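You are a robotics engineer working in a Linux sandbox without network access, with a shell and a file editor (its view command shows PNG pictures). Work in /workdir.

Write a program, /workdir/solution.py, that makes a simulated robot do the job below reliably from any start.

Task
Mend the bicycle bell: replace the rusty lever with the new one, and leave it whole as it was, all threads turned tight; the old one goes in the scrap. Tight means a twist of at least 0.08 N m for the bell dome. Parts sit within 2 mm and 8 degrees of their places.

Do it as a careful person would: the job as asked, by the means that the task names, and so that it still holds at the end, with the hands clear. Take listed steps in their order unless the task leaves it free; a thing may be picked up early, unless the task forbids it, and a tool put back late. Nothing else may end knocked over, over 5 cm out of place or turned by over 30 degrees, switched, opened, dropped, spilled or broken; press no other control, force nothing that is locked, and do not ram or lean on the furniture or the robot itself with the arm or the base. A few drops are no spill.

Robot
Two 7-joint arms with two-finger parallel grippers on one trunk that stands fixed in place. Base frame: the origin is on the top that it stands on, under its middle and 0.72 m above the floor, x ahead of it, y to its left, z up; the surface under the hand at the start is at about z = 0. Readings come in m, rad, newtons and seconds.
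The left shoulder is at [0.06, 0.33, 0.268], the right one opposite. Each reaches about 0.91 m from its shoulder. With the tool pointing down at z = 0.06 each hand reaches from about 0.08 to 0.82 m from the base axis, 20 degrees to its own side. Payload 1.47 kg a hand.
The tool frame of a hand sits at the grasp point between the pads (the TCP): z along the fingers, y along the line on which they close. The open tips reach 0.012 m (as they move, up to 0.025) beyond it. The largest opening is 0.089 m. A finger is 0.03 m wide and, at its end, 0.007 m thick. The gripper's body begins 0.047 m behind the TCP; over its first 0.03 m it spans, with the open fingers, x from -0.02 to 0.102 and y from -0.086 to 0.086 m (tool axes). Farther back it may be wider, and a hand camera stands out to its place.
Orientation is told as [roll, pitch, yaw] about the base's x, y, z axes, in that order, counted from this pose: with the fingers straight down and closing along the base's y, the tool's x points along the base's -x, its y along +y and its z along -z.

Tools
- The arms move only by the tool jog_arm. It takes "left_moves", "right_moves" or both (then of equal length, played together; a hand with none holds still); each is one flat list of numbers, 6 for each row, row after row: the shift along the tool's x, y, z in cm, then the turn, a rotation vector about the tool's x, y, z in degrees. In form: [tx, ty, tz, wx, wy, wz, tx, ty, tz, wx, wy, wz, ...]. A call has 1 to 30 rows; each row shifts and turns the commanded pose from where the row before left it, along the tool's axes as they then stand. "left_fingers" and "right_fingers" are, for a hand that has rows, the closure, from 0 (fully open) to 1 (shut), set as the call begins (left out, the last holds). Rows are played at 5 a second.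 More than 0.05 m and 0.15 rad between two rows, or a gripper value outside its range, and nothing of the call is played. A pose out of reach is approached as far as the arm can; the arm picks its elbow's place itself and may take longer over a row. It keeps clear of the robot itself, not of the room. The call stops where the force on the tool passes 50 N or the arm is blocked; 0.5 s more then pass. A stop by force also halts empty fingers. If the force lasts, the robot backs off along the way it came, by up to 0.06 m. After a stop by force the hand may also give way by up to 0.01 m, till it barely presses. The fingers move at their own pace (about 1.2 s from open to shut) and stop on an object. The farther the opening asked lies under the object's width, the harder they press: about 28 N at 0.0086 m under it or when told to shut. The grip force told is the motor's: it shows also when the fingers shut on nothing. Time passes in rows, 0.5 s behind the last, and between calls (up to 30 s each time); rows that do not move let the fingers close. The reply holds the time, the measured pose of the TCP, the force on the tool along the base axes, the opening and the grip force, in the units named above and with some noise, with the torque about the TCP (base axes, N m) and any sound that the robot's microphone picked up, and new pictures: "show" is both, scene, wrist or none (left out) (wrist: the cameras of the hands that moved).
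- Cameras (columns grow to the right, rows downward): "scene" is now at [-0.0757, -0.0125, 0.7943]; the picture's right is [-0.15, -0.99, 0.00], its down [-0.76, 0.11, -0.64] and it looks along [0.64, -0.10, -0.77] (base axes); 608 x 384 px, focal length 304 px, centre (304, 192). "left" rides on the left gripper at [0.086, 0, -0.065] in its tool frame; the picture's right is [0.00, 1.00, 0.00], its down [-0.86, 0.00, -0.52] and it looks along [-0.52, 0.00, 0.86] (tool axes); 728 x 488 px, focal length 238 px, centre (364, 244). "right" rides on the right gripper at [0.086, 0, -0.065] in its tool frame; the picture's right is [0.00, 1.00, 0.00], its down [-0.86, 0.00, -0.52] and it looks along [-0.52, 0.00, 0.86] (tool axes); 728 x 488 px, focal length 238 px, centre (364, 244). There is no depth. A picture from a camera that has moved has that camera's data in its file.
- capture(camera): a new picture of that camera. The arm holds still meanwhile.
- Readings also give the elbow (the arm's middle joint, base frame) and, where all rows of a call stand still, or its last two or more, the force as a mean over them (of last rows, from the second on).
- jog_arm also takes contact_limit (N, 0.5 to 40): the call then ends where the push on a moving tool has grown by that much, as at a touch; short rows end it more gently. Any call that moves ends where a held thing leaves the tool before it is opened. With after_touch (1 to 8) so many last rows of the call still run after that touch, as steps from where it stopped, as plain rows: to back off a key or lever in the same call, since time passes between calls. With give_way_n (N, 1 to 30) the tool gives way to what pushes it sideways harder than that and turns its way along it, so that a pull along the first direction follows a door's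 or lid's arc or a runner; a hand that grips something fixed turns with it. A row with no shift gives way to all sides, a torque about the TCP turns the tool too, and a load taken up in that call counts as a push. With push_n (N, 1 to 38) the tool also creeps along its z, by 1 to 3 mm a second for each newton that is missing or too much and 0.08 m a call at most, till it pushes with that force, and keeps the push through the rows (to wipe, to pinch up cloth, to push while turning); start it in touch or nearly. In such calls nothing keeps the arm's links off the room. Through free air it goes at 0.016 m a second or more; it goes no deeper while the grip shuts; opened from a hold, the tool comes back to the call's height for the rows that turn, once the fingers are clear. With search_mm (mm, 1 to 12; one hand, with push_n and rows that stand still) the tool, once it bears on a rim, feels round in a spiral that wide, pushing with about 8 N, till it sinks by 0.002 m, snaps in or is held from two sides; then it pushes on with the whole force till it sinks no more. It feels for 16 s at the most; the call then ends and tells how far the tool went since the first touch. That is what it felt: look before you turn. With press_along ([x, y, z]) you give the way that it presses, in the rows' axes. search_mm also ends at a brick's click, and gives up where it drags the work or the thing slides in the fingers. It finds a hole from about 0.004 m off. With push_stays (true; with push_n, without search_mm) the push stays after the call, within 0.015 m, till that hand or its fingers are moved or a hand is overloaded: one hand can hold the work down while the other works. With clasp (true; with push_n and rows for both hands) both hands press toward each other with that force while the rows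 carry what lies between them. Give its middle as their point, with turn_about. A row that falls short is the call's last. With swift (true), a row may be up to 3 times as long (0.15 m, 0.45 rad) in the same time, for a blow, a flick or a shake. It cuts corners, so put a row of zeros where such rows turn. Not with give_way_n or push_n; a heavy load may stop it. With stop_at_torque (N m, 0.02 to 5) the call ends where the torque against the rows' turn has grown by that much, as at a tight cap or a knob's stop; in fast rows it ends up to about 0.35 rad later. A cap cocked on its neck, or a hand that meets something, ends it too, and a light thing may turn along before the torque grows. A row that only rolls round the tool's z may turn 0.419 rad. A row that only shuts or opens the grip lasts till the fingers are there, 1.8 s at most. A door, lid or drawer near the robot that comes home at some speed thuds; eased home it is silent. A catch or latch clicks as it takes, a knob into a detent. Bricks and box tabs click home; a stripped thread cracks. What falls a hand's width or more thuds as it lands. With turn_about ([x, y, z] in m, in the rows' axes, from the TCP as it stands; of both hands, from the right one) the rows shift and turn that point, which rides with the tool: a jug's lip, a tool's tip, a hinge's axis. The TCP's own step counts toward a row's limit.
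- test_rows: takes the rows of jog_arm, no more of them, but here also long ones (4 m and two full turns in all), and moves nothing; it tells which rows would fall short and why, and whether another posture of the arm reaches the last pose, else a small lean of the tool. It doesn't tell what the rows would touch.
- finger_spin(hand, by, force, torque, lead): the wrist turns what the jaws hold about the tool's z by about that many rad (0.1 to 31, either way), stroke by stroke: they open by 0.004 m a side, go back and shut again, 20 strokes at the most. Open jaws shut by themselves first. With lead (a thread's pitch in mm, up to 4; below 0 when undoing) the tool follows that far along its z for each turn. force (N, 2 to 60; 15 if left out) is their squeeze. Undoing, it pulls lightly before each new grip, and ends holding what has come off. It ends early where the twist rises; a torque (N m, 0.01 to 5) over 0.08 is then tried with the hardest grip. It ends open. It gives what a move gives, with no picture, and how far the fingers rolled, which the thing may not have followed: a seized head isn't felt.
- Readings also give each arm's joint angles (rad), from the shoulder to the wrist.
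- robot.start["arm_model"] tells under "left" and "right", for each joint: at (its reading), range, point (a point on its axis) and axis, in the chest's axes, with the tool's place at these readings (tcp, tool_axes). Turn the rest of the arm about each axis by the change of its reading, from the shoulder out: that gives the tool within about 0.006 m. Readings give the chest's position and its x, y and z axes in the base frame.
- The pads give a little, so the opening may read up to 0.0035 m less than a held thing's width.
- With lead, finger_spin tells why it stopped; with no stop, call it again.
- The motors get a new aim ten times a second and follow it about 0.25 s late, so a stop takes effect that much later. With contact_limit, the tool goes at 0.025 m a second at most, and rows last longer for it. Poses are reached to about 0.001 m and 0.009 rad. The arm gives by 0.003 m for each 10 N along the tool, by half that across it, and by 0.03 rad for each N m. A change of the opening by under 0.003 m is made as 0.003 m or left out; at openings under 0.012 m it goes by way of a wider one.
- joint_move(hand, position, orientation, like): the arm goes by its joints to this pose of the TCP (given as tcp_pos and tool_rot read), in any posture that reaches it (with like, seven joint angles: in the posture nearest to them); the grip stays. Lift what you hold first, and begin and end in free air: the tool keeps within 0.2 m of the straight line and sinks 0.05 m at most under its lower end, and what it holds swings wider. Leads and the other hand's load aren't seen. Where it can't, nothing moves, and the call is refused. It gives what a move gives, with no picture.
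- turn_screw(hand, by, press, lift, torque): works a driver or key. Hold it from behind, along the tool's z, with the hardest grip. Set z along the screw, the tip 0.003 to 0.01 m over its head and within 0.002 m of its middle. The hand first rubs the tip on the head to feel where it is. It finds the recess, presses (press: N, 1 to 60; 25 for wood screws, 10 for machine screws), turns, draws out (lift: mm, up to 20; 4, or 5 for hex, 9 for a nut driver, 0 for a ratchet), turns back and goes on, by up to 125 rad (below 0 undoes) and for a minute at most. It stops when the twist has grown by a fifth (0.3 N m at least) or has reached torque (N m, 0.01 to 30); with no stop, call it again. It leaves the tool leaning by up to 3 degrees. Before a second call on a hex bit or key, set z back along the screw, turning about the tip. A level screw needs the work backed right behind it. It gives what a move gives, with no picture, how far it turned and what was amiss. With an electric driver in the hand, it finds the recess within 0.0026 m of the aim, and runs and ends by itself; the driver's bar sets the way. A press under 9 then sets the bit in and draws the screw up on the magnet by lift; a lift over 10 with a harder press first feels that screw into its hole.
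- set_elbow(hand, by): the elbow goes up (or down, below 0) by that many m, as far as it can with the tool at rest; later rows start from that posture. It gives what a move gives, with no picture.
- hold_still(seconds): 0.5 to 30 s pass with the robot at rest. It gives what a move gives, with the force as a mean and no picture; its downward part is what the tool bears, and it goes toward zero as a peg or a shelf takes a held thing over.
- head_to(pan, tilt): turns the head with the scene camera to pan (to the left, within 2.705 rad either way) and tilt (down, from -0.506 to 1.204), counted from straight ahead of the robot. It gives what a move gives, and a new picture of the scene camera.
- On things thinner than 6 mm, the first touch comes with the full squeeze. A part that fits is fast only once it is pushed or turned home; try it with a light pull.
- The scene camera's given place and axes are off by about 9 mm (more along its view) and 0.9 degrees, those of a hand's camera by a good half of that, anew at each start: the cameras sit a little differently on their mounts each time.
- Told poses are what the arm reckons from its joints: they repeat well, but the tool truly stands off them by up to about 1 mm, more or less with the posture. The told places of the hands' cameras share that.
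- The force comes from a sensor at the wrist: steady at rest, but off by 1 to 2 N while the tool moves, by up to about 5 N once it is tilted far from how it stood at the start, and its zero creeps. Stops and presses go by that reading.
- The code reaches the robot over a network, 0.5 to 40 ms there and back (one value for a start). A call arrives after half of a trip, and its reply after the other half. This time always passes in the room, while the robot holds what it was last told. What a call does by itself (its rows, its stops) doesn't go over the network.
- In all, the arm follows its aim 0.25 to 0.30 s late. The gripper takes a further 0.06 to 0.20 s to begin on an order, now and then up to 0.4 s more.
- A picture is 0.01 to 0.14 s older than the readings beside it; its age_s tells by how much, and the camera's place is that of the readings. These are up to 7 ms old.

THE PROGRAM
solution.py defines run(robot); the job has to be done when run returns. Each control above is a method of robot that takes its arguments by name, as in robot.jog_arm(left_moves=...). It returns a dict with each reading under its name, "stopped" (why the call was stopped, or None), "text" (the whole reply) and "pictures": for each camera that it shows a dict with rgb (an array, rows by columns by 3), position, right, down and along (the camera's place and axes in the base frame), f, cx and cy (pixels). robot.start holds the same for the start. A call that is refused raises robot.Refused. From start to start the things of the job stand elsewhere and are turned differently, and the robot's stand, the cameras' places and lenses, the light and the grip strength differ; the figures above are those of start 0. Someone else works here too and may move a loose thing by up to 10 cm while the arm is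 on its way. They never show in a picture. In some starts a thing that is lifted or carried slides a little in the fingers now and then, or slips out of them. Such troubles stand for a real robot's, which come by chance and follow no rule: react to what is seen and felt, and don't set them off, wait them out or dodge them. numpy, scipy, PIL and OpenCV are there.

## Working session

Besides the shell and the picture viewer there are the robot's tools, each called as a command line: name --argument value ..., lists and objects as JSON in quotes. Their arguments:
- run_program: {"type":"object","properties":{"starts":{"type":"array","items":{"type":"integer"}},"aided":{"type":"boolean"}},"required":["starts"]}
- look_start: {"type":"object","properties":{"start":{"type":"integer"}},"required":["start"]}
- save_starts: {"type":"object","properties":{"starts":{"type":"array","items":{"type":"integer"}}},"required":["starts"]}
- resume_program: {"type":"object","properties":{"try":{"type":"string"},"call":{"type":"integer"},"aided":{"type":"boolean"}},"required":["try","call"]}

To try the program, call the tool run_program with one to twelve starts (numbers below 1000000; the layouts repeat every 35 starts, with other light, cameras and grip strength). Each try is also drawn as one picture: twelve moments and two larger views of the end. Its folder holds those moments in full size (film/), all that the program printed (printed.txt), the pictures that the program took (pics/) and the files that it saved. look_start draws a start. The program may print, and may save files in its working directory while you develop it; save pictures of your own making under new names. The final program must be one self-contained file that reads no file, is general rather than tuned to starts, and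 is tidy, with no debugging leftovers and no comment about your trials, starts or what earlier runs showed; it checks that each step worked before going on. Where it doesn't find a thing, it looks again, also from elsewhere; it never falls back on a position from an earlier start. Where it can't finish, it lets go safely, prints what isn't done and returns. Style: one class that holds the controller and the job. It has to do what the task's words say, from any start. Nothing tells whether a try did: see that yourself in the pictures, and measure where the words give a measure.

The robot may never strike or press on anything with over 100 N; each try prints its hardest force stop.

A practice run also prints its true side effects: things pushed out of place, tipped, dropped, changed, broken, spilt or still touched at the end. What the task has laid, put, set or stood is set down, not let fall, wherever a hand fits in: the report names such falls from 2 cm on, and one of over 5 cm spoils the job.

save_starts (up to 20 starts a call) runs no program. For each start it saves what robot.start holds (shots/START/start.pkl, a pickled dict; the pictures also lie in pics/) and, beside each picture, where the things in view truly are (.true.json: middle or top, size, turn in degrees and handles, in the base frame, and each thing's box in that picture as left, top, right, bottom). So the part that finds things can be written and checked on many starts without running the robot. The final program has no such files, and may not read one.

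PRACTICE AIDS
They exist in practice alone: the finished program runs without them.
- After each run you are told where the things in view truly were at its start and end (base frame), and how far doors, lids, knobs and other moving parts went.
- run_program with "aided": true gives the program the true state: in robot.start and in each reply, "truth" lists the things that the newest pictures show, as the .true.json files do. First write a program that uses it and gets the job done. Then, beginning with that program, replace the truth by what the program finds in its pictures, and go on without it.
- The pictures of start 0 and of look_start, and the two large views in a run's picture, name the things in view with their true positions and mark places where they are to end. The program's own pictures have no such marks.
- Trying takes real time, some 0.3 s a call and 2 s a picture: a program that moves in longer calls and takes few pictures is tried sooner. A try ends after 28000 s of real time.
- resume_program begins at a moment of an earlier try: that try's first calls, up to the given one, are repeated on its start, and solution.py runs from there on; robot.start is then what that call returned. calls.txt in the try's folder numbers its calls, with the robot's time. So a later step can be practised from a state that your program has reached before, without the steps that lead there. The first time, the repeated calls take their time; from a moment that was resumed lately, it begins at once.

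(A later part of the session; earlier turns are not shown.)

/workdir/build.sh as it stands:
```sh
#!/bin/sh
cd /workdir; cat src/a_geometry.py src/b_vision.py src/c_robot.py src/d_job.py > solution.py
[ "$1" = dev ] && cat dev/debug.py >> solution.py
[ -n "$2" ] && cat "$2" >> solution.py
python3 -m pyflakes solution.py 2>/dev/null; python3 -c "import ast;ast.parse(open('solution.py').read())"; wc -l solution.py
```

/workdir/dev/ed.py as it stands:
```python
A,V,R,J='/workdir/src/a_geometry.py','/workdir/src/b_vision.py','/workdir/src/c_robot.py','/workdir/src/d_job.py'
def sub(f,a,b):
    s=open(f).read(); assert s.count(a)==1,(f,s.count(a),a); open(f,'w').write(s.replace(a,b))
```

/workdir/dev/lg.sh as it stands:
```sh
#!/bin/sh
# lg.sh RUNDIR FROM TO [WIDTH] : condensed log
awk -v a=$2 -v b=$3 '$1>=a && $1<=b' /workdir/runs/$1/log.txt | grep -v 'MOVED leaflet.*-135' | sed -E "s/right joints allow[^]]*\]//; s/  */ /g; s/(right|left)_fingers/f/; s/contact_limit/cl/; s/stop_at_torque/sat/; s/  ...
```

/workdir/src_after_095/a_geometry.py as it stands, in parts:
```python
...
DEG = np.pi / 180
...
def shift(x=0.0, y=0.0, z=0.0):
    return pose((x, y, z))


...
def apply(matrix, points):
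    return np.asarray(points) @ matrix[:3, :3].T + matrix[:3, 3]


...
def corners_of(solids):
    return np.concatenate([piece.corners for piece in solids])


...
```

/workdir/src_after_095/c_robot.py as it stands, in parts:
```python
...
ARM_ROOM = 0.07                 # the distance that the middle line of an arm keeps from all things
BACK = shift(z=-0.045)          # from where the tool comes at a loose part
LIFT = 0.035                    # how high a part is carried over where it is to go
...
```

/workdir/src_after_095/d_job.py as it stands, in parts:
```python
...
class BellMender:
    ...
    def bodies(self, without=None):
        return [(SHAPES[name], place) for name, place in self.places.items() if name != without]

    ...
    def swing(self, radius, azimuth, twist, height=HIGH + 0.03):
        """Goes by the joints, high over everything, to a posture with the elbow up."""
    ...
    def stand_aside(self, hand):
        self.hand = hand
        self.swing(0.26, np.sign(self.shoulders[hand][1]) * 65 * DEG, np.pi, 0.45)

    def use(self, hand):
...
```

```bash
cd /workdir && python3 - <<'E'
exec(open('/workdir/dev/ed.py').read())
sub(J,'''        self.hand = hand
        self.swing(0.26, np.sign(self.shoulders[hand][1]) * 65 * DEG, np.pi, 0.45)
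''','''        """Tucks an arm in, turned outward unless its shoulder would brush against something on the way."""
        self.hand, shoulder = hand, self.shoulders[hand]
        hemmed = any(np.linalg.norm(apply(place, corners_of(solids)) - shoulder, axis=1).min() < SHOULDER_ROOM
                     for solids, place in self.bodies())
        self.swing(0.2 if hemmed else 0.26, np.sign(shoulder[1]) * (0 if hemmed else 65) * DEG, np.pi, 0.45)
''')
sub(R,'''BACK = shift(z=-0.045) ''','''SHOULDER_ROOM = 0.13            # how far a shoulder sweeps round its middle
BACK = shift(z=-0.045) ''')
E
awk 'length>120' src/*.py; ./build.sh dev
```

```text
1909 solution.py
```

run_program --starts '[1287,1322,1357,1392]' --aided true

```text
start 1287: the program ran to its end; ended at 529 s after 332 calls; force stops 0; side effects: none; picture: runs/097_start1287/film.png
truly, at the start (base frame, m): new lever middle [0.551, -0.063, 0.007], turned 119.0 degrees; bell dome middle [0.438, 0.127, 0.084], turned 45.0 degrees; rusty lever middle [0.454, 0.104, 0.073], turned 45.0 degrees; bikebell scrap top [0.615, 0.318, 0.004], turned 45.0 degrees; leaflet middle [0.212, 0.237, 0.133], turned 43.0 degrees; scrap middle [0.615, 0.318, 0.012], turned 45.0 degrees
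truly, at the end (base frame, m): new lever middle [0.454, 0.103, 0.073], turned 44.0 degrees; bell dome middle [0.438, 0.127, 0.084], turned 48.0 degrees; rusty lever middle [0.616, 0.319, 0.011], turned 77.0 degrees; bikebell scrap top [0.615, 0.318, 0.004], turned 45.0 degrees; leaflet middle [0.212, 0.237, 0.133], turned 43.0 degrees; scrap middle [0.615, 0.318, 0.012], turned 45.0 degrees
The bell is mended and the rusty lever is in the scrap.

start 1322: the program ran to its end; ended at 533 s after 330 calls; force stops 0; side effects: none; picture: runs/097_start1322/film.png
truly, at the start (base frame, m): new lever middle [0.551, -0.063, 0.007], turned 119.0 degrees; bell dome middle [0.438, 0.127, 0.084], turned 45.0 degrees; rusty lever middle [0.454, 0.104, 0.073], turned 45.0 degrees; bikebell scrap top [0.615, 0.318, 0.004], turned 45.0 degrees; leaflet middle [0.212, 0.237, 0.133], turned 43.0 degrees; scrap middle [0.615, 0.318, 0.012], turned 45.0 degrees
truly, at the end (base frame, m): new lever middle [0.454, 0.104, 0.073], turned 45.0 degrees; bell dome middle [0.438, 0.127, 0.084], turned 50.0 degrees; rusty lever middle [0.616, 0.318, 0.011], turned 76.0 degrees; bikebell scrap top [0.615, 0.318, 0.004], turned 45.0 degrees; leaflet middle [0.212, 0.237, 0.133], turned 43.0 degrees; scrap middle [0.615, 0.318, 0.012], turned 45.0 degrees
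The bell is mended and the rusty lever is in the scrap.

start 1357: the program ran to its end; ended at 526 s after 331 calls; force stops 0; side effects: none; picture: runs/097_start1357/film.png
truly, at the start (base frame, m): new lever middle [0.551, -0.063, 0.007], turned 119.0 degrees; bell dome middle [0.438, 0.127, 0.084], turned 45.0 degrees; rusty lever middle [0.454, 0.104, 0.073], turned 45.0 degrees; bikebell scrap top [0.615, 0.318, 0.004], turned 45.0 degrees; leaflet middle [0.212, 0.237, 0.133], turned 43.0 degrees; scrap middle [0.615, 0.318, 0.012], turned 45.0 degrees
truly, at the end (base frame, m): new lever middle [0.454, 0.103, 0.073], turned 45.0 degrees; bell dome middle [0.438, 0.127, 0.084], turned 49.0 degrees; rusty lever middle [0.615, 0.318, 0.011], turned 77.0 degrees; bikebell scrap top [0.615, 0.318, 0.004], turned 45.0 degrees; leaflet middle [0.212, 0.237, 0.133], turned 43.0 degrees; scrap middle [0.615, 0.318, 0.012], turned 45.0 degrees
The bell is mended and the rusty lever is in the scrap.

start 1392: the program ran to its end; ended at 665 s after 413 calls; force stops 0; side effects: none; picture: runs/097_start1392/film.png
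truly, at the start (base frame, m): new lever middle [0.551, -0.063, 0.007], turned 119.0 degrees; bell dome middle [0.438, 0.127, 0.084], turned 45.0 degrees; rusty lever middle [0.454, 0.104, 0.073], turned 45.0 degrees; bikebell scrap top [0.615, 0.318, 0.004], turned 45.0 degrees; leaflet middle [0.212, 0.237, 0.133], turned 43.0 degrees; scrap middle [0.615, 0.318, 0.012], turned 45.0 degrees
truly, at the end (base frame, m): new lever middle [0.454, 0.103, 0.073], turned 45.0 degrees; bell dome middle [0.438, 0.127, 0.084], turned -113.0 degrees; rusty lever middle [0.615, 0.318, 0.011], turned 76.0 degrees; bikebell scrap top [0.615, 0.318, 0.004], turned 45.0 degrees; leaflet middle [0.212, 0.237, 0.133], turned 43.0 degrees; scrap middle [0.615, 0.318, 0.012], turned 45.0 degrees
Mishap: the dome slipped out of the fingers.
Mishap: the gear slipped out of the fingers.
The bell is mended and the rusty lever is in the scrap.
```

```bash
cd /workdir && python3 dev/verdict.py 097; n=$(grep -m1 "USE right" runs/097_start1287/log.txt | awk '{print $1}'); sh dev/lg.sh 097_start1287 $n $((n+48)) 130 | grep -v "fit \|->"; grep -c -i "refus" runs/097*/log.txt
```

```text
097_start1287 L27 ok  332 y+1 
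097_start1322 L27 ok  330 y+1 
097_start1357 L27 ok  331 y+2 
097_start1392 L27 ok  413 y+2 the dome slipped out of the fingers; the gear slipped out of the fingers
 157 238.6 look v20
 157 238.6 INSTALL new lever
 157 238.6 TAKE new lever
 157 238.6 PICK new lever
 157 238.6 FETCH new lever
 157 238.6 PICK new lever
 157 238.6 DRAG new lever
 157 238.6 USE right
 158 246.2 . l 9 (628.8 303.0 359.5 y-33.4 t0.3) F [0.2 -0.1 -0.7] Tz 0.0 w18.0 
 159 249.8 . l joint 0 (260.2 330.0 449.6 y179.9 t0.3) F [-0.2 -0.1 -0.5] Tz 0.01 w18.0 
 160 250.6 . r 1 (170.0 -565.4 450.3 y114.9 t0.2) F [-0.5 -0.2 0.2] Tz 0.0 w88.7 
 161 254.1 . r joint 0 (391.2 71.4 359.5 y95.5 t0.1) F [-0.5 -0.3 0.4] Tz 0.0 w88.7 
 163 255.7 . r 4 {f: 0.0} (342.8 105.6 329.3 y101.9 t0.1) F [-0.3 -0.2 -0.1] Tz -0.01 w88.7 
 164 255.7 look v21
 166 258.0 . r 8 {f: 0.0} (343.5 106.1 329.6 y146.9 t0.2) F [-0.7 -0.5 0.] Tz -0.01 w88.7 
 167 260.1 . r 8 {f: 0.0} (343.0 105.9 329.8 y-168.0 t0.4) F [-0.4 -0.4 0.3] Tz 0.0 w88.7 
 168 260.1 look v22
 170 263.7 . r 14 {f: 0.0} (434.6 30.4 329.8 y-91.2 t0.2) F [-0.5 -0.5 0.4] Tz -0.01 w88.7 
 171 263.7 look v23
 173 266.0 . r 8 {f: 0.0} (435.1 30.1 330.1 y-45.9 t0.3) F [-0.6 -0.3 0.4] Tz -0.01 w88.7 
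 174 268.1 . r 8 {f: 0.0} (434.9 30.2 329.6 y-1.5 t0.4) F [-0.5 -0.4 0.1] Tz 0.0 w88.7 
 175 268.1 look v24
 175 268.1 PICK new lever
 176 270.6 . r 1 {f: 0.8} (435.0 30.3 329.7 y-1.6 t0.4) F [-0.4 -0.6 0.4] Tz 0.0 w18.0 
 178 272.8 . r 8 {f: 0.8} (572.1 -65.7 301.1 y8.8 t0.3) F [-0.7 -0.5 0.4] Tz 0.0 w18.0 
 179 275.0 . r 8 {f: 0.8} (572.6 -65.9 71.4 y8.5 t0.2) F [-0.6 -0.5 0.3] Tz 0.0 w18.0 
 179 275.0 CONFIRM new lever
 180 275.0 look v25
 180 275.0 CLOSE_ON new lever
 181 276.1 . r 1 {f: 0.8} (571.7 -65.1 57.2 y9.2 t0.1) F [-0.5 -0.6 0.1] Tz 0.0 w18.0 
 182 278.0 . r 7 {cl: 4} (571.3 -65.8 26.3 y9.2 t0.2) F [-0.4 -0.4 0.2] Tz 0.0 w18.0 
 183 279.4 . r 1 {f: 1.0} (571.0 -65.9 26.9 y9.2 t0.1) F [0. -0.4 0.8] Tz 0.0 w6.8 
 184 281.8 . r 9 {cl: 10} (570.8 -65.5 71.8 y9.2 t0.0) F [-0.1 -0.4 -0.1] Tz 0.0 w6.8 TRUE [0.551, -0.063, 0.052] y119.0 t0
 184 281.8 LAY_DOWN
 184 281.8 REACH_SPOT
 186 283.9 . r 7 (459.4 4.7 61.5 y22.9 t0.2) F [-0.4 -0.6 0.2] Tz 0.0 w6.8 TRUE [0.439, 0.003, 0.042] y133.0 t0
 187 283.9 look v26
 187 283.9 HAS_SLID
 188 286.3 . r 6 {cl: 4} (459.9 4.8 31.8 y22.9 t0.4) F [-0.3 -0.3 0.] Tz 0.0 w6.8 TRUE [0.44, 0.003, 0.012] y133.0 t0
 189 288.4 . r 11 {cl: 2} (460.1 4.6 26.9 y22.4 t0.3) F [-0.6 -0.4 0.5] Tz 0.01 w6.8 STOP 8  TRUE [0.44, 0.003, 0.007] y132.0 t0
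 189 288.4 TIP_OVER
 189 288.4 LET_GO
 190 289.4 . r 1 {f: 0.8} (460.1 4.6 26.8 y22.4 t0.3) F [-0.5 -0.6 0.1] Tz 0.0 w18.0 
 191 290.6 . r 3 (459.8 4.2 37.3 y22.4 t0.4) F [-0.8 -0.4 -0.1] Tz -0.01 w18.0 
 192 291.7 . r 3 (460.3 3.8 87.4 y22.4 t0.4) F [-0.3 -0.2 -0.1] Tz -0.01 w18.0 
 192 291.7 CONFIRM new lever
 193 291.7 look v27
 193 291.7 USE left
 194 294.5 . r 10 (461.5 4.6 359.5 y22.6 t0.1) F [-0.4 -0.2 -0.2] Tz -0.01 w18.0 
 195 298.4 . r joint 0 (169.6 -565.5 449.9 y115.0 t0.3) F [-0.7 -0.3 0.1] Tz -0.01 w18.0 
 196 299.2 . l 1 (260.2 330.1 449.6 y-180.0 t0.3) F [-0.3 0.2 -0.4] Tz 0.01 w18.0 
 197 302.6 . l joint 0 (438.8 127.2 359.8 y16.6 t0.1) F [-0.4 -0.3 -0.3] Tz 0.0 w18.0 
 197 302.6 PICK new lever
 199 304.8 . l 8 {f: 0.8} (461.9 6.4 303.5 y23.0 t0.2) F [0. 0.1 0.1] Tz 0.01 w18.0 
 200 307.0 . l 8 {f: 0.8} (462.7 4.9 72.7 y22.9 t0.2) F [-0.1 0. -0.1] Tz 0.01 w18.0 
 200 307.0 CONFIRM new lever
 201 307.0 look v28
 201 307.0 CLOSE_ON new lever
 202 307.9 . l 1 {f: 0.8} (462.0 4.7 59.7 y22.5 t0.1) F [0.1 -0.1 -0.2] Tz 0.01 w18.0 
 203 309.9 . l 7 {cl: 4} (462.5 4.4 29.0 y22.0 t0.2) F [-0.1 0. -0.2] Tz 0.01 w18.0 
 204 311.3 . l 1 {f: 1.0} (462.2 4.6 29.1 y22.0 t0.1) F [-0.2 0.1 -0.1] Tz 0.01 w7.1 
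 205 313.7 . l 9 {cl: 10} (462.1 5.3 74.5 y22.0 t0.2) F [-0.1 0.3 -0.5] Tz 0.01 w6.8 TRUE [0.44, 0.003, 0.052] y132.0 t0
runs/097_start1287/log.txt:0
runs/097_start1322/log.txt:0
runs/097_start1357/log.txt:0
runs/097_start1392/log.txt:0
```

View /workdir/runs/097_start1287/film.png

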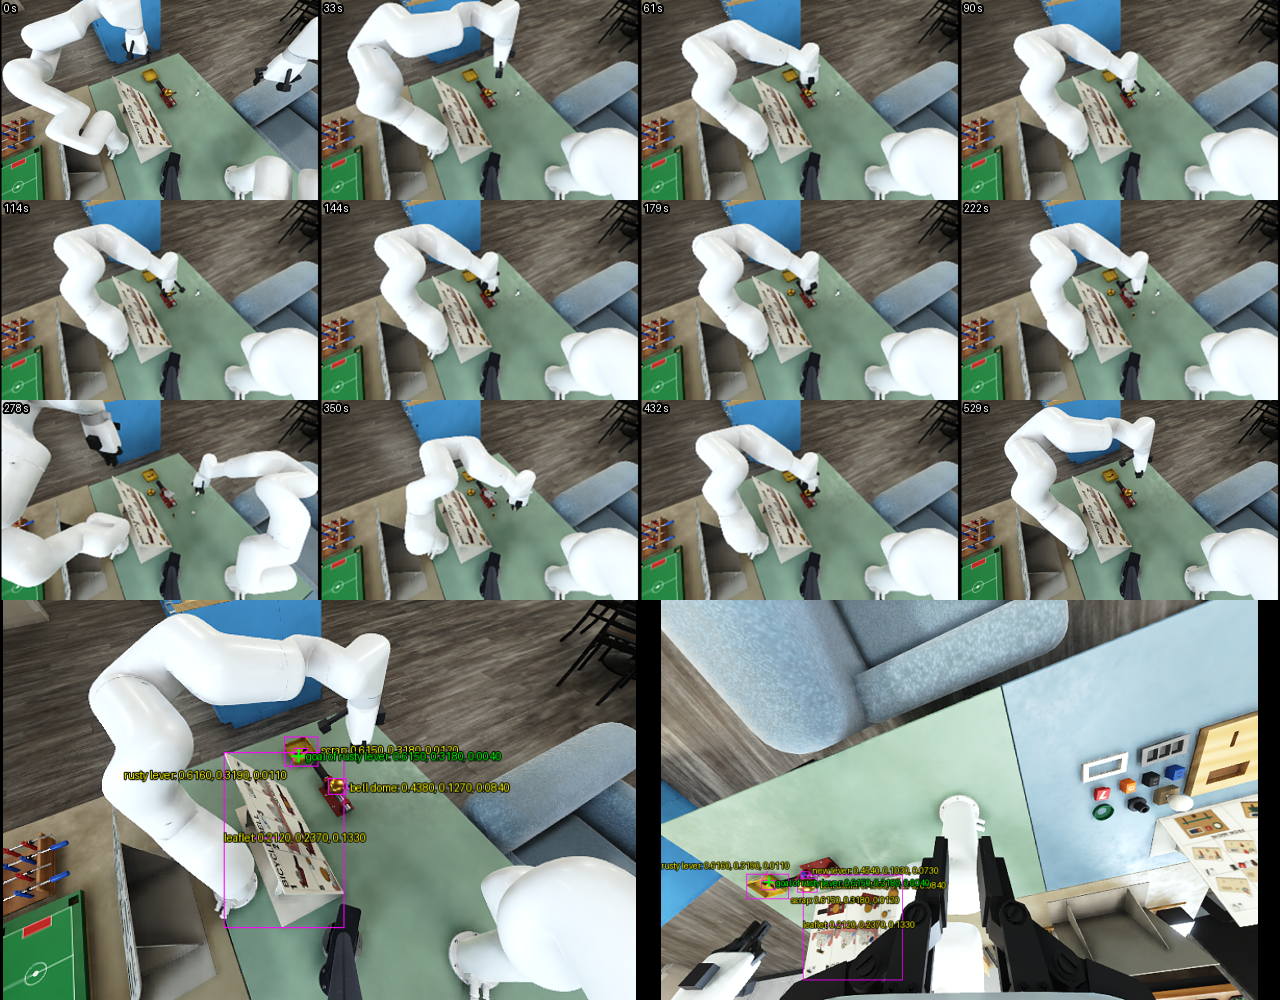

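```bash
cd /workdir && cp -r src src_after_097 && ./build.sh && md5sum solution.py
```

```text
1780 solution.py
be67ba86a8b76a75992a851327606bd7  solution.py
```

run_program --starts '[490,491,492,493,494,495,496,497,498,499,500,501]'

```text
start 490: the program ran to its end; ended at 432 s after 284 calls; force stops 0; side effects: none; picture: runs/098_start490/film.png
truly, at the start (base frame, m): new lever middle [0.392, -0.171, 0.007], turned 112.0 degrees; bell dome middle [0.55, -0.07, 0.084], turned 0.0 degrees; rusty lever middle [0.544, -0.098, 0.073], turned 0.0 degrees; bikebell scrap top [0.81, -0.06, 0.004], turned 0.0 degrees; leaflet middle [0.628, 0.165, 0.133], turned 5.0 degrees
truly, at the end (base frame, m): new lever middle [0.544, -0.098, 0.073], turned -1.0 degrees; bell dome middle [0.55, -0.07, 0.084], turned -23.0 degrees; rusty lever middle [0.813, -0.059, 0.011], turned -11.0 degrees; bikebell scrap top [0.81, -0.06, 0.004], turned 0.0 degrees; leaflet middle [0.628, 0.165, 0.133], turned 5.0 degrees; scrap middle [0.81, -0.06, 0.012], turned 0.0 degrees
The bell is mended and the rusty lever is in the scrap.

start 491: the program ran to its end; ended at 452 s after 308 calls; force stops 0; side effects: none; picture: runs/098_start491/film.png
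truly, at the start (base frame, m): new lever middle [0.214, -0.209, 0.007], turned -155.0 degrees; bell dome middle [0.28, -0.3, 0.084], turned -90.0 degrees; rusty lever middle [0.252, -0.294, 0.073], turned -90.0 degrees; bikebell scrap top [0.29, -0.56, 0.004], turned -90.0 degrees; scrap middle [0.29, -0.56, 0.012], turned -90.0 degrees; leaflet middle [0.56, -0.322, 0.133], turned -75.0 degrees
truly, at the end (base frame, m): new lever middle [0.252, -0.294, 0.073], turned -90.0 degrees; bell dome middle [0.28, -0.3, 0.084], turned -88.0 degrees; rusty lever middle [0.289, -0.559, 0.011], turned -152.0 degrees; bikebell scrap top [0.29, -0.56, 0.004], turned -90.0 degrees; leaflet middle [0.56, -0.322, 0.133], turned -75.0 degrees; scrap middle [0.29, -0.56, 0.012], turned -90.0 degrees
The bell is mended and the rusty lever is in the scrap.

start 492: the program ran to its end; ended at 553 s after 370 calls; force stops 0; side effects: none; picture: runs/098_start492/film.png
truly, at the start (base frame, m): new lever middle [0.538, 0.09, 0.007], turned -49.0 degrees; bell dome middle [0.509, 0.269, 0.084], turned 45.0 degrees; rusty lever middle [0.525, 0.245, 0.073], turned 45.0 degrees; bikebell scrap top [0.686, 0.46, 0.004], turned 45.0 degrees; leaflet middle [0.365, 0.476, 0.133], turned 58.0 degrees
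truly, at the end (base frame, m): new lever middle [0.524, 0.245, 0.073], turned 45.0 degrees; bell dome middle [0.509, 0.269, 0.084], turned 49.0 degrees; rusty lever middle [0.687, 0.46, 0.011], turned -21.0 degrees; bikebell scrap top [0.686, 0.46, 0.004], turned 45.0 degrees; leaflet middle [0.365, 0.476, 0.133], turned 58.0 degrees; scrap middle [0.686, 0.46, 0.012], turned 45.0 degrees
Mishap: the new lever is not where it was.
Mishap: the striker has slid in the fingers.
The bell is mended and the rusty lever is in the scrap.

start 493: the program ran to its end; ended at 470 s after 314 calls; force stops 0; side effects: none; picture: runs/098_start493/film.png
truly, at the start (base frame, m): new lever middle [0.344, -0.134, 0.007], turned -54.0 degrees; bell dome middle [0.28, -0.3, 0.084], turned -90.0 degrees; rusty lever middle [0.252, -0.294, 0.073], turned -90.0 degrees; bikebell scrap top [0.29, -0.56, 0.004], turned -90.0 degrees; scrap middle [0.29, -0.56, 0.012], turned -90.0 degrees; leaflet middle [0.573, -0.303, 0.133], turned -82.0 degrees
truly, at the end (base frame, m): new lever middle [0.252, -0.294, 0.073], turned -90.0 degrees; bell dome middle [0.28, -0.3, 0.084], turned -87.0 degrees; rusty lever middle [0.288, -0.559, 0.011], turned -152.0 degrees; bikebell scrap top [0.29, -0.56, 0.004], turned -90.0 degrees; leaflet middle [0.573, -0.303, 0.133], turned -82.0 degrees; scrap middle [0.29, -0.56, 0.012], turned -90.0 degrees
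Mishap: the fingers did not get hold of the new lever.
The bell is mended and the rusty lever is in the scrap.

start 494: the program ran to its end; ended at 428 s after 287 calls; force stops 0; side effects: none; picture: runs/098_start494/film.png
truly, at the start (base frame, m): new lever middle [0.282, -0.171, 0.007], turned -70.0 degrees; bell dome middle [0.28, -0.3, 0.084], turned -90.0 degrees; rusty lever middle [0.252, -0.294, 0.073], turned -90.0 degrees; bikebell scrap top [0.29, -0.56, 0.004], turned -90.0 degrees; leaflet middle [0.515, -0.215, 0.133], turned -92.0 degrees; scrap middle [0.29, -0.56, 0.012], turned -90.0 degrees
truly, at the end (base frame, m): new lever middle [0.252, -0.295, 0.073], turned -90.0 degrees; bell dome middle [0.28, -0.3, 0.084], turned -82.0 degrees; rusty lever middle [0.289, -0.559, 0.011], turned -151.0 degrees; bikebell scrap top [0.29, -0.56, 0.004], turned -90.0 degrees; leaflet middle [0.515, -0.215, 0.133], turned -92.0 degrees; scrap middle [0.29, -0.56, 0.012], turned -90.0 degrees
The bell is mended and the rusty lever is in the scrap.

start 495: the program ran to its end; ended at 487 s after 321 calls; force stops 0; side effects: none; picture: runs/098_start495/film.png
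truly, at the start (base frame, m): new lever middle [0.559, -0.186, 0.007], turned 148.0 degrees; bell dome middle [0.55, -0.07, 0.084], turned 0.0 degrees; rusty lever middle [0.544, -0.098, 0.073], turned 0.0 degrees; bikebell scrap top [0.81, -0.06, 0.004], turned 0.0 degrees; leaflet middle [0.626, 0.211, 0.133], turned -14.0 degrees
truly, at the end (base frame, m): new lever middle [0.543, -0.098, 0.073], turned -3.0 degrees; bell dome middle [0.55, -0.07, 0.084], turned -1.0 degrees; rusty lever middle [0.813, -0.059, 0.011], turned -11.0 degrees; bikebell scrap top [0.81, -0.06, 0.004], turned 0.0 degrees; leaflet middle [0.626, 0.211, 0.133], turned -14.0 degrees; scrap middle [0.81, -0.06, 0.012], turned 0.0 degrees
Mishap: the striker has slid in the fingers.
The bell is mended and the rusty lever is in the scrap.

start 496: the program ran to its end; ended at 603 s after 399 calls; force stops 0; side effects: none; picture: runs/098_start496/film.png
truly, at the start (base frame, m): new lever middle [0.632, 0.147, 0.007], turned -18.0 degrees; bell dome middle [0.509, 0.269, 0.084], turned 45.0 degrees; rusty lever middle [0.525, 0.245, 0.073], turned 45.0 degrees; bikebell scrap top [0.686, 0.46, 0.004], turned 45.0 degrees; leaflet middle [0.368, 0.444, 0.133], turned 55.0 degrees
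truly, at the end (base frame, m): new lever middle [0.524, 0.244, 0.073], turned 43.0 degrees; bell dome middle [0.509, 0.269, 0.084], turned 48.0 degrees; rusty lever middle [0.686, 0.461, 0.011], turned 70.0 degrees; bikebell scrap top [0.686, 0.46, 0.004], turned 45.0 degrees; leaflet middle [0.368, 0.444, 0.133], turned 55.0 degrees; scrap middle [0.686, 0.46, 0.012], turned 45.0 degrees
Mishap: the fingers did not get hold of the gear.
Mishap: the fingers did not get hold of the gear.
The bell is mended and the rusty lever is in the scrap.

start 497: the program ran to its end; ended at 435 s after 285 calls; force stops 0; side effects: none; picture: runs/098_start497/film.png
truly, at the start (base frame, m): new lever middle [0.587, -0.165, 0.007], turned 2.0 degrees; bell dome middle [0.55, -0.07, 0.084], turned 0.0 degrees; rusty lever middle [0.544, -0.098, 0.073], turned 0.0 degrees; bikebell scrap top [0.81, -0.06, 0.004], turned 0.0 degrees; leaflet middle [0.644, 0.253, 0.133], turned 8.0 degrees
truly, at the end (base frame, m): new lever middle [0.544, -0.098, 0.073], turned 0.0 degrees; bell dome middle [0.55, -0.07, 0.084], turned 5.0 degrees; rusty lever middle [0.813, -0.06, 0.011], turned -13.0 degrees; bikebell scrap top [0.81, -0.06, 0.004], turned 0.0 degrees; scrap middle [0.81, -0.06, 0.012], turned 0.0 degrees; leaflet middle [0.644, 0.253, 0.133], turned 8.0 degrees
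The bell is mended and the rusty lever is in the scrap.

start 498: the program ran to its end; ended at 494 s after 332 calls; force stops 0; side effects: none; picture: runs/098_start498/film.png
truly, at the start (base frame, m): new lever middle [0.185, -0.336, 0.007], turned 172.0 degrees; bell dome middle [0.28, -0.3, 0.084], turned -90.0 degrees; rusty lever middle [0.252, -0.294, 0.073], turned -90.0 degrees; bikebell scrap top [0.29, -0.56, 0.004], turned -90.0 degrees; leaflet middle [0.529, -0.359, 0.133], turned -88.0 degrees; scrap middle [0.29, -0.56, 0.012], turned -90.0 degrees
truly, at the end (base frame, m): new lever middle [0.252, -0.294, 0.073], turned -89.0 degrees; bell dome middle [0.28, -0.3, 0.084], turned -84.0 degrees; rusty lever middle [0.288, -0.559, 0.011], turned -150.0 degrees; bikebell scrap top [0.29, -0.56, 0.004], turned -90.0 degrees; leaflet middle [0.529, -0.359, 0.133], turned -88.0 degrees; scrap middle [0.29, -0.56, 0.012], turned -90.0 degrees
The bell is mended and the rusty lever is in the scrap.

start 499: the program ran to its end; ended at 470 s after 315 calls; force stops 0; side effects: none; picture: runs/098_start499/film.png
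truly, at the start (base frame, m): new lever middle [0.156, -0.311, 0.007], turned -177.0 degrees; bell dome middle [0.28, -0.3, 0.084], turned -90.0 degrees; rusty lever middle [0.252, -0.294, 0.073], turned -90.0 degrees; bikebell scrap top [0.29, -0.56, 0.004], turned -90.0 degrees; scrap middle [0.29, -0.56, 0.012], turned -90.0 degrees; leaflet middle [0.475, -0.264, 0.133], turned -95.0 degrees
truly, at the end (base frame, m): new lever middle [0.252, -0.294, 0.073], turned -89.0 degrees; bell dome middle [0.28, -0.3, 0.084], turned -87.0 degrees; rusty lever middle [0.288, -0.559, 0.011], turned -151.0 degrees; bikebell scrap top [0.29, -0.56, 0.004], turned -90.0 degrees; leaflet middle [0.475, -0.264, 0.133], turned -95.0 degrees; scrap middle [0.29, -0.56, 0.012], turned -90.0 degrees
The bell is mended and the rusty lever is in the scrap.

start 500: the program ran to its end; ended at 435 s after 286 calls; force stops 0; side effects: none; picture: runs/098_start500/film.png
truly, at the start (base frame, m): new lever middle [0.522, 0.028, 0.007], turned -62.0 degrees; bell dome middle [0.55, -0.07, 0.084], turned 0.0 degrees; rusty lever middle [0.544, -0.098, 0.073], turned 0.0 degrees; bikebell scrap top [0.81, -0.06, 0.004], turned 0.0 degrees; leaflet middle [0.638, 0.235, 0.133], turned -7.0 degrees
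truly, at the end (base frame, m): new lever middle [0.544, -0.098, 0.073], turned 0.0 degrees; bell dome middle [0.55, -0.07, 0.084], turned 6.0 degrees; rusty lever middle [0.812, -0.059, 0.011], turned -10.0 degrees; bikebell scrap top [0.81, -0.06, 0.004], turned 0.0 degrees; scrap middle [0.81, -0.06, 0.012], turned 0.0 degrees; leaflet middle [0.638, 0.235, 0.133], turned -7.0 degrees
The bell is mended and the rusty lever is in the scrap.

start 501: the program ran to its end; ended at 457 s after 304 calls; force stops 0; side effects: none; picture: runs/098_start501/film.png
truly, at the start (base frame, m): new lever middle [0.165, -0.176, 0.007], turned 25.0 degrees; bell dome middle [0.28, -0.3, 0.084], turned -90.0 degrees; rusty lever middle [0.252, -0.294, 0.073], turned -90.0 degrees; bikebell scrap top [0.29, -0.56, 0.004], turned -90.0 degrees; leaflet middle [0.548, -0.291, 0.133], turned -91.0 degrees; scrap middle [0.29, -0.56, 0.012], turned -90.0 degrees
truly, at the end (base frame, m): new lever middle [0.252, -0.294, 0.073], turned -90.0 degrees; bell dome middle [0.28, -0.3, 0.084], turned -92.0 degrees; rusty lever middle [0.289, -0.558, 0.011], turned -151.0 degrees; bikebell scrap top [0.29, -0.56, 0.004], turned -90.0 degrees; leaflet middle [0.548, -0.291, 0.133], turned -91.0 degrees; scrap middle [0.29, -0.56, 0.012], turned -90.0 degrees
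The bell is mended and the rusty lever is in the scrap.
```

run_program --starts '[502,503,504,505,506,507,508,509,510,511,512,513]'

```text
start 502: the program ran to its end; ended at 449 s after 291 calls; force stops 0; side effects: none; picture: runs/099_start502/film.png
truly, at the start (base frame, m): new lever middle [0.379, 0.0, 0.007], turned 48.0 degrees; bell dome middle [0.55, -0.07, 0.084], turned 0.0 degrees; rusty lever middle [0.544, -0.098, 0.073], turned 0.0 degrees; bikebell scrap top [0.81, -0.06, 0.004], turned 0.0 degrees; leaflet middle [0.64, 0.242, 0.133], turned -4.0 degrees
truly, at the end (base frame, m): new lever middle [0.544, -0.098, 0.073], turned -1.0 degrees; bell dome middle [0.55, -0.07, 0.084], turned 6.0 degrees; rusty lever middle [0.813, -0.059, 0.011], turned -13.0 degrees; bikebell scrap top [0.81, -0.06, 0.004], turned 0.0 degrees; scrap middle [0.81, -0.06, 0.012], turned 0.0 degrees; leaflet middle [0.64, 0.242, 0.133], turned -4.0 degrees
The bell is mended and the rusty lever is in the scrap.

start 503: the program ran to its end; ended at 595 s after 399 calls; force stops 0; side effects: none; picture: runs/099_start503/film.png
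truly, at the start (base frame, m): new lever middle [0.363, -0.376, 0.007], turned 114.0 degrees; bell dome middle [0.28, -0.3, 0.084], turned -90.0 degrees; rusty lever middle [0.252, -0.294, 0.073], turned -90.0 degrees; bikebell scrap top [0.29, -0.56, 0.004], turned -90.0 degrees; scrap middle [0.29, -0.56, 0.012], turned -90.0 degrees; leaflet middle [0.6, -0.359, 0.133], turned -85.0 degrees
truly, at the end (base frame, m): new lever middle [0.252, -0.294, 0.073], turned -89.0 degrees; bell dome middle [0.28, -0.3, 0.084], turned -99.0 degrees; rusty lever middle [0.289, -0.559, 0.011], turned -151.0 degrees; bikebell scrap top [0.29, -0.56, 0.004], turned -90.0 degrees; scrap middle [0.29, -0.56, 0.012], turned -90.0 degrees; leaflet middle [0.6, -0.359, 0.133], turned -85.0 degrees
Mishap: the striker has slid in the fingers.
Mishap: the fingers did not get hold of the striker.
The bell is mended and the rusty lever is in the scrap.

start 504: the program ran to its end; ended at 469 s after 304 calls; force stops 0; side effects: none; picture: runs/099_start504/film.png
truly, at the start (base frame, m): new lever middle [0.11, -0.175, 0.007], turned 134.0 degrees; bell dome middle [0.28, -0.3, 0.084], turned -90.0 degrees; rusty lever middle [0.252, -0.294, 0.073], turned -90.0 degrees; bikebell scrap top [0.29, -0.56, 0.004], turned -90.0 degrees; scrap middle [0.29, -0.56, 0.012], turned -90.0 degrees; leaflet middle [0.539, -0.274, 0.133], turned -75.0 degrees
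truly, at the end (base frame, m): new lever middle [0.252, -0.294, 0.073], turned -90.0 degrees; bell dome middle [0.28, -0.3, 0.084], turned -83.0 degrees; rusty lever middle [0.288, -0.56, 0.011], turned -152.0 degrees; bikebell scrap top [0.29, -0.56, 0.004], turned -90.0 degrees; leaflet middle [0.539, -0.274, 0.133], turned -75.0 degrees; scrap middle [0.29, -0.56, 0.012], turned -90.0 degrees
The bell is mended and the rusty lever is in the scrap.

start 505: the program ran to its end; ended at 470 s after 311 calls; force stops 0; side effects: none; picture: runs/099_start505/film.png
truly, at the start (base frame, m): new lever middle [0.247, -0.213, 0.007], turned -7.0 degrees; bell dome middle [0.28, -0.3, 0.084], turned -90.0 degrees; rusty lever middle [0.252, -0.294, 0.073], turned -90.0 degrees; bikebell scrap top [0.29, -0.56, 0.004], turned -90.0 degrees; leaflet middle [0.583, -0.386, 0.133], turned -103.0 degrees; scrap middle [0.29, -0.56, 0.012], turned -90.0 degrees
truly, at the end (base frame, m): new lever middle [0.252, -0.294, 0.073], turned -90.0 degrees; bell dome middle [0.28, -0.3, 0.084], turned -81.0 degrees; rusty lever middle [0.289, -0.559, 0.011], turned -151.0 degrees; bikebell scrap top [0.29, -0.56, 0.004], turned -90.0 degrees; scrap middle [0.29, -0.56, 0.012], turned -90.0 degrees; leaflet middle [0.583, -0.386, 0.133], turned -103.0 degrees
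The bell is mended and the rusty lever is in the scrap.

start 506: the program ran to its end; ended at 1294 s after 813 calls; force stops 2, the hardest at 54 N; side effects: none; picture: runs/099_start506/film.png
truly, at the start (base frame, m): new lever middle [0.299, 0.052, 0.007], turned -108.0 degrees; bell dome middle [0.55, -0.07, 0.084], turned 0.0 degrees; rusty lever middle [0.544, -0.098, 0.073], turned 0.0 degrees; bikebell scrap top [0.81, -0.06, 0.004], turned 0.0 degrees; leaflet middle [0.652, 0.216, 0.133], turned -10.0 degrees
truly, at the end (base frame, m): new lever middle [0.299, 0.052, 0.007], turned -108.0 degrees; double gear middle [0.565, -0.073, 0.072], turned 1.0 degrees; striker middle [0.28, -0.359, 0.009], turned -37.0 degrees; bell dome middle [0.6, 0.06, 0.013], turned 11.0 degrees; rusty lever middle [0.545, -0.097, 0.073], turned 4.0 degrees; bikebell scrap top [0.81, -0.06, 0.004], turned 0.0 degrees; scrap middle [0.81, -0.06, 0.012], turned 0.0 degrees; leaflet middle [0.652, 0.216, 0.133], turned -10.0 degrees
Mishap: the gear is not seen in the bell.
Mishap: the hand did not get to where it was sent.
Mishap: the gear is not seen in the bell.
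Mishap: the hand did not get to where it was sent.
Mishap: there is no free spot for the gear.
Mishap: there is no free spot for the gear.
Mishap: there is no free spot for the gear.
Mishap: there is no free spot for the gear.
Mishap: there is no free spot for the gear.
Mishap: there is no free spot for the gear.
Mishap: there is no free spot for the gear.
Mishap: there is no free spot for the gear.
Mishap: there is no free spot for the gear.
Mishap: there is no free spot for the gear.
Mishap: there is no free spot for the gear.
Not done: take the gear off; put the rusty lever in the scrap; fit the new lever; fit the gear; fit the striker; screw the dome on tight; set the new lever straight

start 507: the program ran to its end; ended at 425 s after 284 calls; force stops 0; side effects: none; picture: runs/099_start507/film.png
truly, at the start (base frame, m): new lever middle [0.6, -0.18, 0.007], turned 43.0 degrees; bell dome middle [0.55, -0.07, 0.084], turned 0.0 degrees; rusty lever middle [0.544, -0.098, 0.073], turned 0.0 degrees; bikebell scrap top [0.81, -0.06, 0.004], turned 0.0 degrees; leaflet middle [0.626, 0.248, 0.133], turned -2.0 degrees
truly, at the end (base frame, m): new lever middle [0.544, -0.098, 0.073], turned 0.0 degrees; bell dome middle [0.55, -0.07, 0.084], turned 6.0 degrees; rusty lever middle [0.813, -0.061, 0.011], turned -11.0 degrees; bikebell scrap top [0.81, -0.06, 0.004], turned 0.0 degrees; scrap middle [0.81, -0.06, 0.012], turned 0.0 degrees; leaflet middle [0.626, 0.248, 0.133], turned -2.0 degrees
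The bell is mended and the rusty lever is in the scrap.

start 508: the program ran to its end; ended at 441 s after 287 calls; force stops 0; side effects: none; picture: runs/099_start508/film.png
truly, at the start (base frame, m): new lever middle [0.675, -0.181, 0.007], turned -119.0 degrees; bell dome middle [0.55, -0.07, 0.084], turned 0.0 degrees; rusty lever middle [0.544, -0.098, 0.073], turned 0.0 degrees; bikebell scrap top [0.81, -0.06, 0.004], turned 0.0 degrees; leaflet middle [0.674, 0.148, 0.133], turned 3.0 degrees
truly, at the end (base frame, m): new lever middle [0.544, -0.098, 0.073], turned 0.0 degrees; bell dome middle [0.55, -0.07, 0.084], turned -25.0 degrees; rusty lever middle [0.813, -0.059, 0.011], turned -11.0 degrees; bikebell scrap top [0.81, -0.06, 0.004], turned 0.0 degrees; leaflet middle [0.674, 0.148, 0.133], turned 3.0 degrees; scrap middle [0.81, -0.06, 0.012], turned 0.0 degrees
The bell is mended and the rusty lever is in the scrap.

start 509: the program ran to its end; ended at 508 s after 327 calls; force stops 0; side effects: none; picture: runs/099_start509/film.png
truly, at the start (base frame, m): new lever middle [0.457, -0.208, 0.007], turned -174.0 degrees; bell dome middle [0.55, -0.07, 0.084], turned 0.0 degrees; rusty lever middle [0.544, -0.098, 0.073], turned 0.0 degrees; bikebell scrap top [0.567, -0.191, 0.004], turned 118.0 degrees; scrap middle [0.567, -0.191, 0.012], turned 118.0 degrees
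truly, at the end (base frame, m): new lever middle [0.544, -0.098, 0.073], turned -2.0 degrees; bell dome middle [0.55, -0.07, 0.084], turned -58.0 degrees; rusty lever middle [0.567, -0.191, 0.011], turned -10.0 degrees; bikebell scrap top [0.567, -0.191, 0.004], turned 118.0 degrees; scrap middle [0.567, -0.191, 0.012], turned 118.0 degrees; leaflet middle [0.69, 0.13, 0.133], turned -13.0 degrees
Mishap: the fingers did not get hold of the dome.
The bell is mended and the rusty lever is in the scrap.

start 510: the program ran to its end; ended at 449 s after 307 calls; force stops 0; side effects: none; picture: runs/099_start510/film.png
truly, at the start (base frame, m): new lever middle [0.178, -0.225, 0.007], turned 97.0 degrees; bell dome middle [0.28, -0.3, 0.084], turned -90.0 degrees; rusty lever middle [0.252, -0.294, 0.073], turned -90.0 degrees; bikebell scrap top [0.29, -0.56, 0.004], turned -90.0 degrees; leaflet middle [0.537, -0.409, 0.133], turned -96.0 degrees; scrap middle [0.29, -0.56, 0.012], turned -90.0 degrees
truly, at the end (base frame, m): new lever middle [0.252, -0.294, 0.073], turned -89.0 degrees; bell dome middle [0.28, -0.3, 0.084], turned -85.0 degrees; rusty lever middle [0.289, -0.559, 0.011], turned -150.0 degrees; bikebell scrap top [0.29, -0.56, 0.004], turned -90.0 degrees; leaflet middle [0.537, -0.409, 0.133], turned -96.0 degrees; scrap middle [0.29, -0.56, 0.012], turned -90.0 degrees
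The bell is mended and the rusty lever is in the scrap.

start 511: the program ran to its end; ended at 450 s after 296 calls; force stops 0; side effects: none; picture: runs/099_start511/film.png
truly, at the start (base frame, m): new lever middle [0.263, -0.188, 0.007], turned -55.0 degrees; bell dome middle [0.28, -0.3, 0.084], turned -90.0 degrees; rusty lever middle [0.252, -0.294, 0.073], turned -90.0 degrees; bikebell scrap top [0.29, -0.56, 0.004], turned -90.0 degrees; leaflet middle [0.487, -0.327, 0.133], turned -93.0 degrees; scrap middle [0.29, -0.56, 0.012], turned -90.0 degrees
truly, at the end (base frame, m): new lever middle [0.252, -0.294, 0.073], turned -90.0 degrees; bell dome middle [0.28, -0.3, 0.084], turned -80.0 degrees; rusty lever middle [0.289, -0.559, 0.011], turned -150.0 degrees; bikebell scrap top [0.29, -0.56, 0.004], turned -90.0 degrees; leaflet middle [0.487, -0.327, 0.133], turned -93.0 degrees; scrap middle [0.29, -0.56, 0.012], turned -90.0 degrees
The bell is mended and the rusty lever is in the scrap.

start 512: the program ran to its end; ended at 442 s after 290 calls; force stops 0; side effects: none; picture: runs/099_start512/film.png
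truly, at the start (base frame, m): new lever middle [0.443, -0.161, 0.007], turned -71.0 degrees; bell dome middle [0.55, -0.07, 0.084], turned 0.0 degrees; rusty lever middle [0.544, -0.098, 0.073], turned 0.0 degrees; bikebell scrap top [0.81, -0.06, 0.004], turned 0.0 degrees; leaflet middle [0.641, 0.157, 0.133], turned -2.0 degrees
truly, at the end (base frame, m): new lever middle [0.544, -0.098, 0.073], turned -1.0 degrees; bell dome middle [0.55, -0.07, 0.084], turned 4.0 degrees; rusty lever middle [0.812, -0.059, 0.011], turned -10.0 degrees; bikebell scrap top [0.81, -0.06, 0.004], turned 0.0 degrees; leaflet middle [0.641, 0.157, 0.133], turned -2.0 degrees; scrap middle [0.81, -0.06, 0.012], turned 0.0 degrees
The bell is mended and the rusty lever is in the scrap.

start 513: the program ran to its end; ended at 519 s after 348 calls; force stops 0; side effects: none; picture: runs/099_start513/film.png
truly, at the start (base frame, m): new lever middle [0.399, 0.015, 0.007], turned 9.0 degrees; bell dome middle [0.55, -0.07, 0.084], turned 0.0 degrees; rusty lever middle [0.544, -0.098, 0.073], turned 0.0 degrees; bikebell scrap top [0.81, -0.06, 0.004], turned 0.0 degrees; leaflet middle [0.585, 0.235, 0.133], turned -13.0 degrees
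truly, at the end (base frame, m): new lever middle [0.544, -0.098, 0.073], turned 0.0 degrees; bell dome middle [0.55, -0.07, 0.084], turned 4.0 degrees; rusty lever middle [0.813, -0.059, 0.011], turned -11.0 degrees; bikebell scrap top [0.81, -0.06, 0.004], turned 0.0 degrees; scrap middle [0.81, -0.06, 0.012], turned 0.0 degrees; leaflet middle [0.585, 0.235, 0.133], turned -13.0 degrees
Mishap: the fingers did not get hold of the gear.
The bell is mended and the rusty lever is in the scrap.
```

View /workdir/runs/099_start506/film.png

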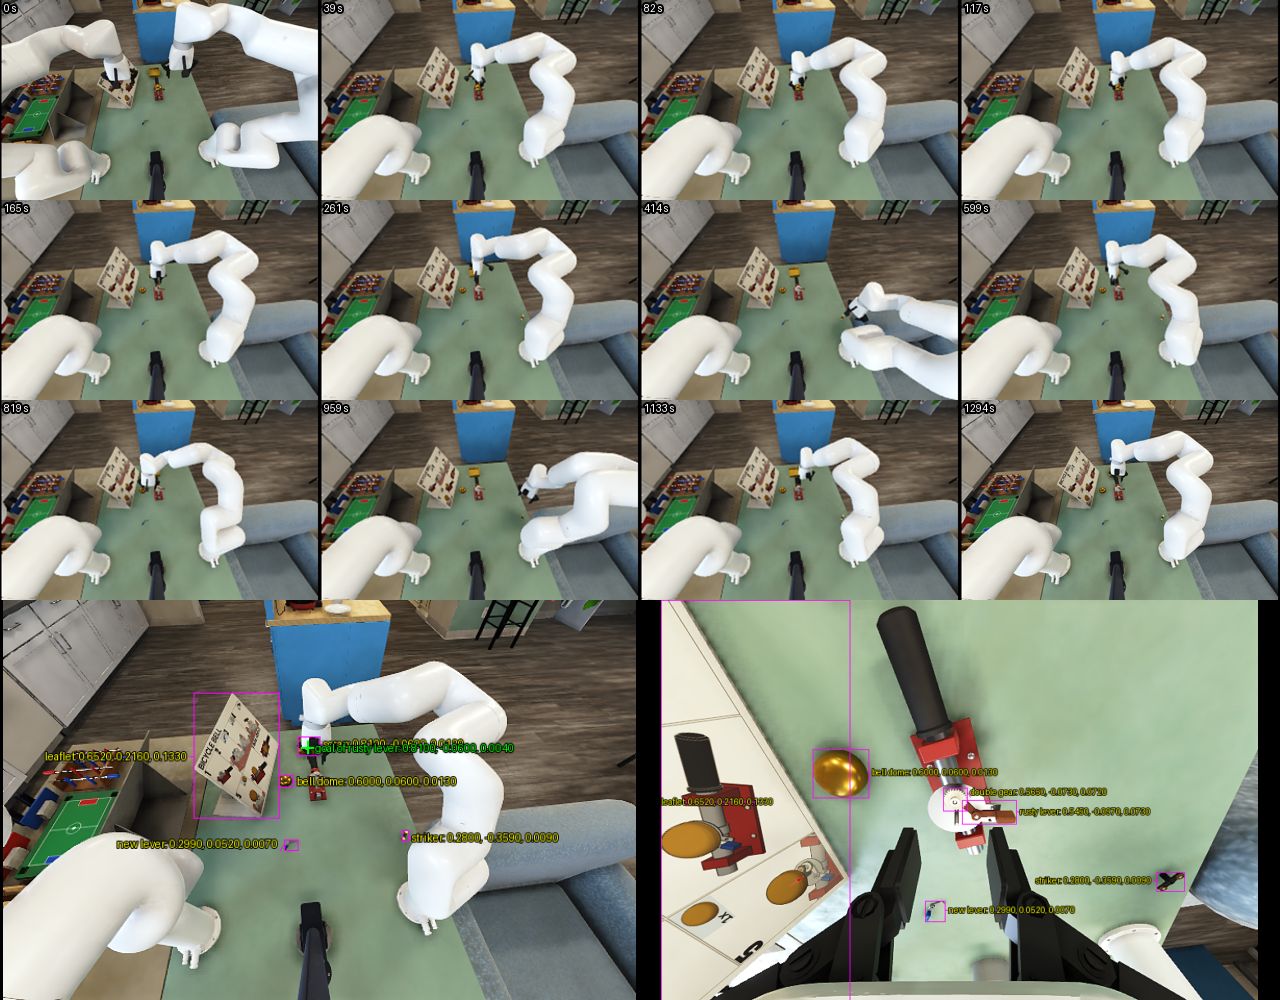

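```bash
cd /workdir && ls runs/099_start506/pics | grep png | head -40 | tr '\n' ' '; grep -n capture runs/099_start506/calls.txt | sed -n 9,30p | tr '\n' ';'; ./build.sh dev
```

```text
000_left.png 000_right.png 000_scene.png 009_right.png 014_right.png 017_right.png 022_right.png 026_right.png 031_right.png 036_right.png 040_right.png 054_right.png 115_right.png 118_right.png 125_right.png 131_right.png 140_right.png 143_right.png 150_right.png 154_right.png 163_right.png 168_right.png 172_right.png 176_right.png 180_right.png 184_right.png 188_right.png 193_right.png 197_right.png 201_right.png 207_right.png 212_right.png 215_right.png 221_right.png 226_right.png 230_right.png 234_right.png 238_right.png 241_right.png 245_right.png 44:44 71.5 s capture;93:93 148.1 s capture;96:96 149.8 s capture;102:102 157.9 s capture;107:107 165.3 s capture;115:115 176.0 s capture;118:118 178.5 s capture;124:124 186.5 s capture;128:128 192.0 s capture;136:136 203.0 s capture;140:140 207.4 s capture;144:144 211.9 s capture;148:148 216.3 s capture;151:151 247.7 s capture;155:155 252.1 s capture;159:159 256.6 s capture;163:163 261.0 s capture;167:167 267.7 s capture;171:171 272.2 s capture;176:176 277.7 s capture;181:181 283.2 s capture;184:184 287.0 s capture;1909 solution.py
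```

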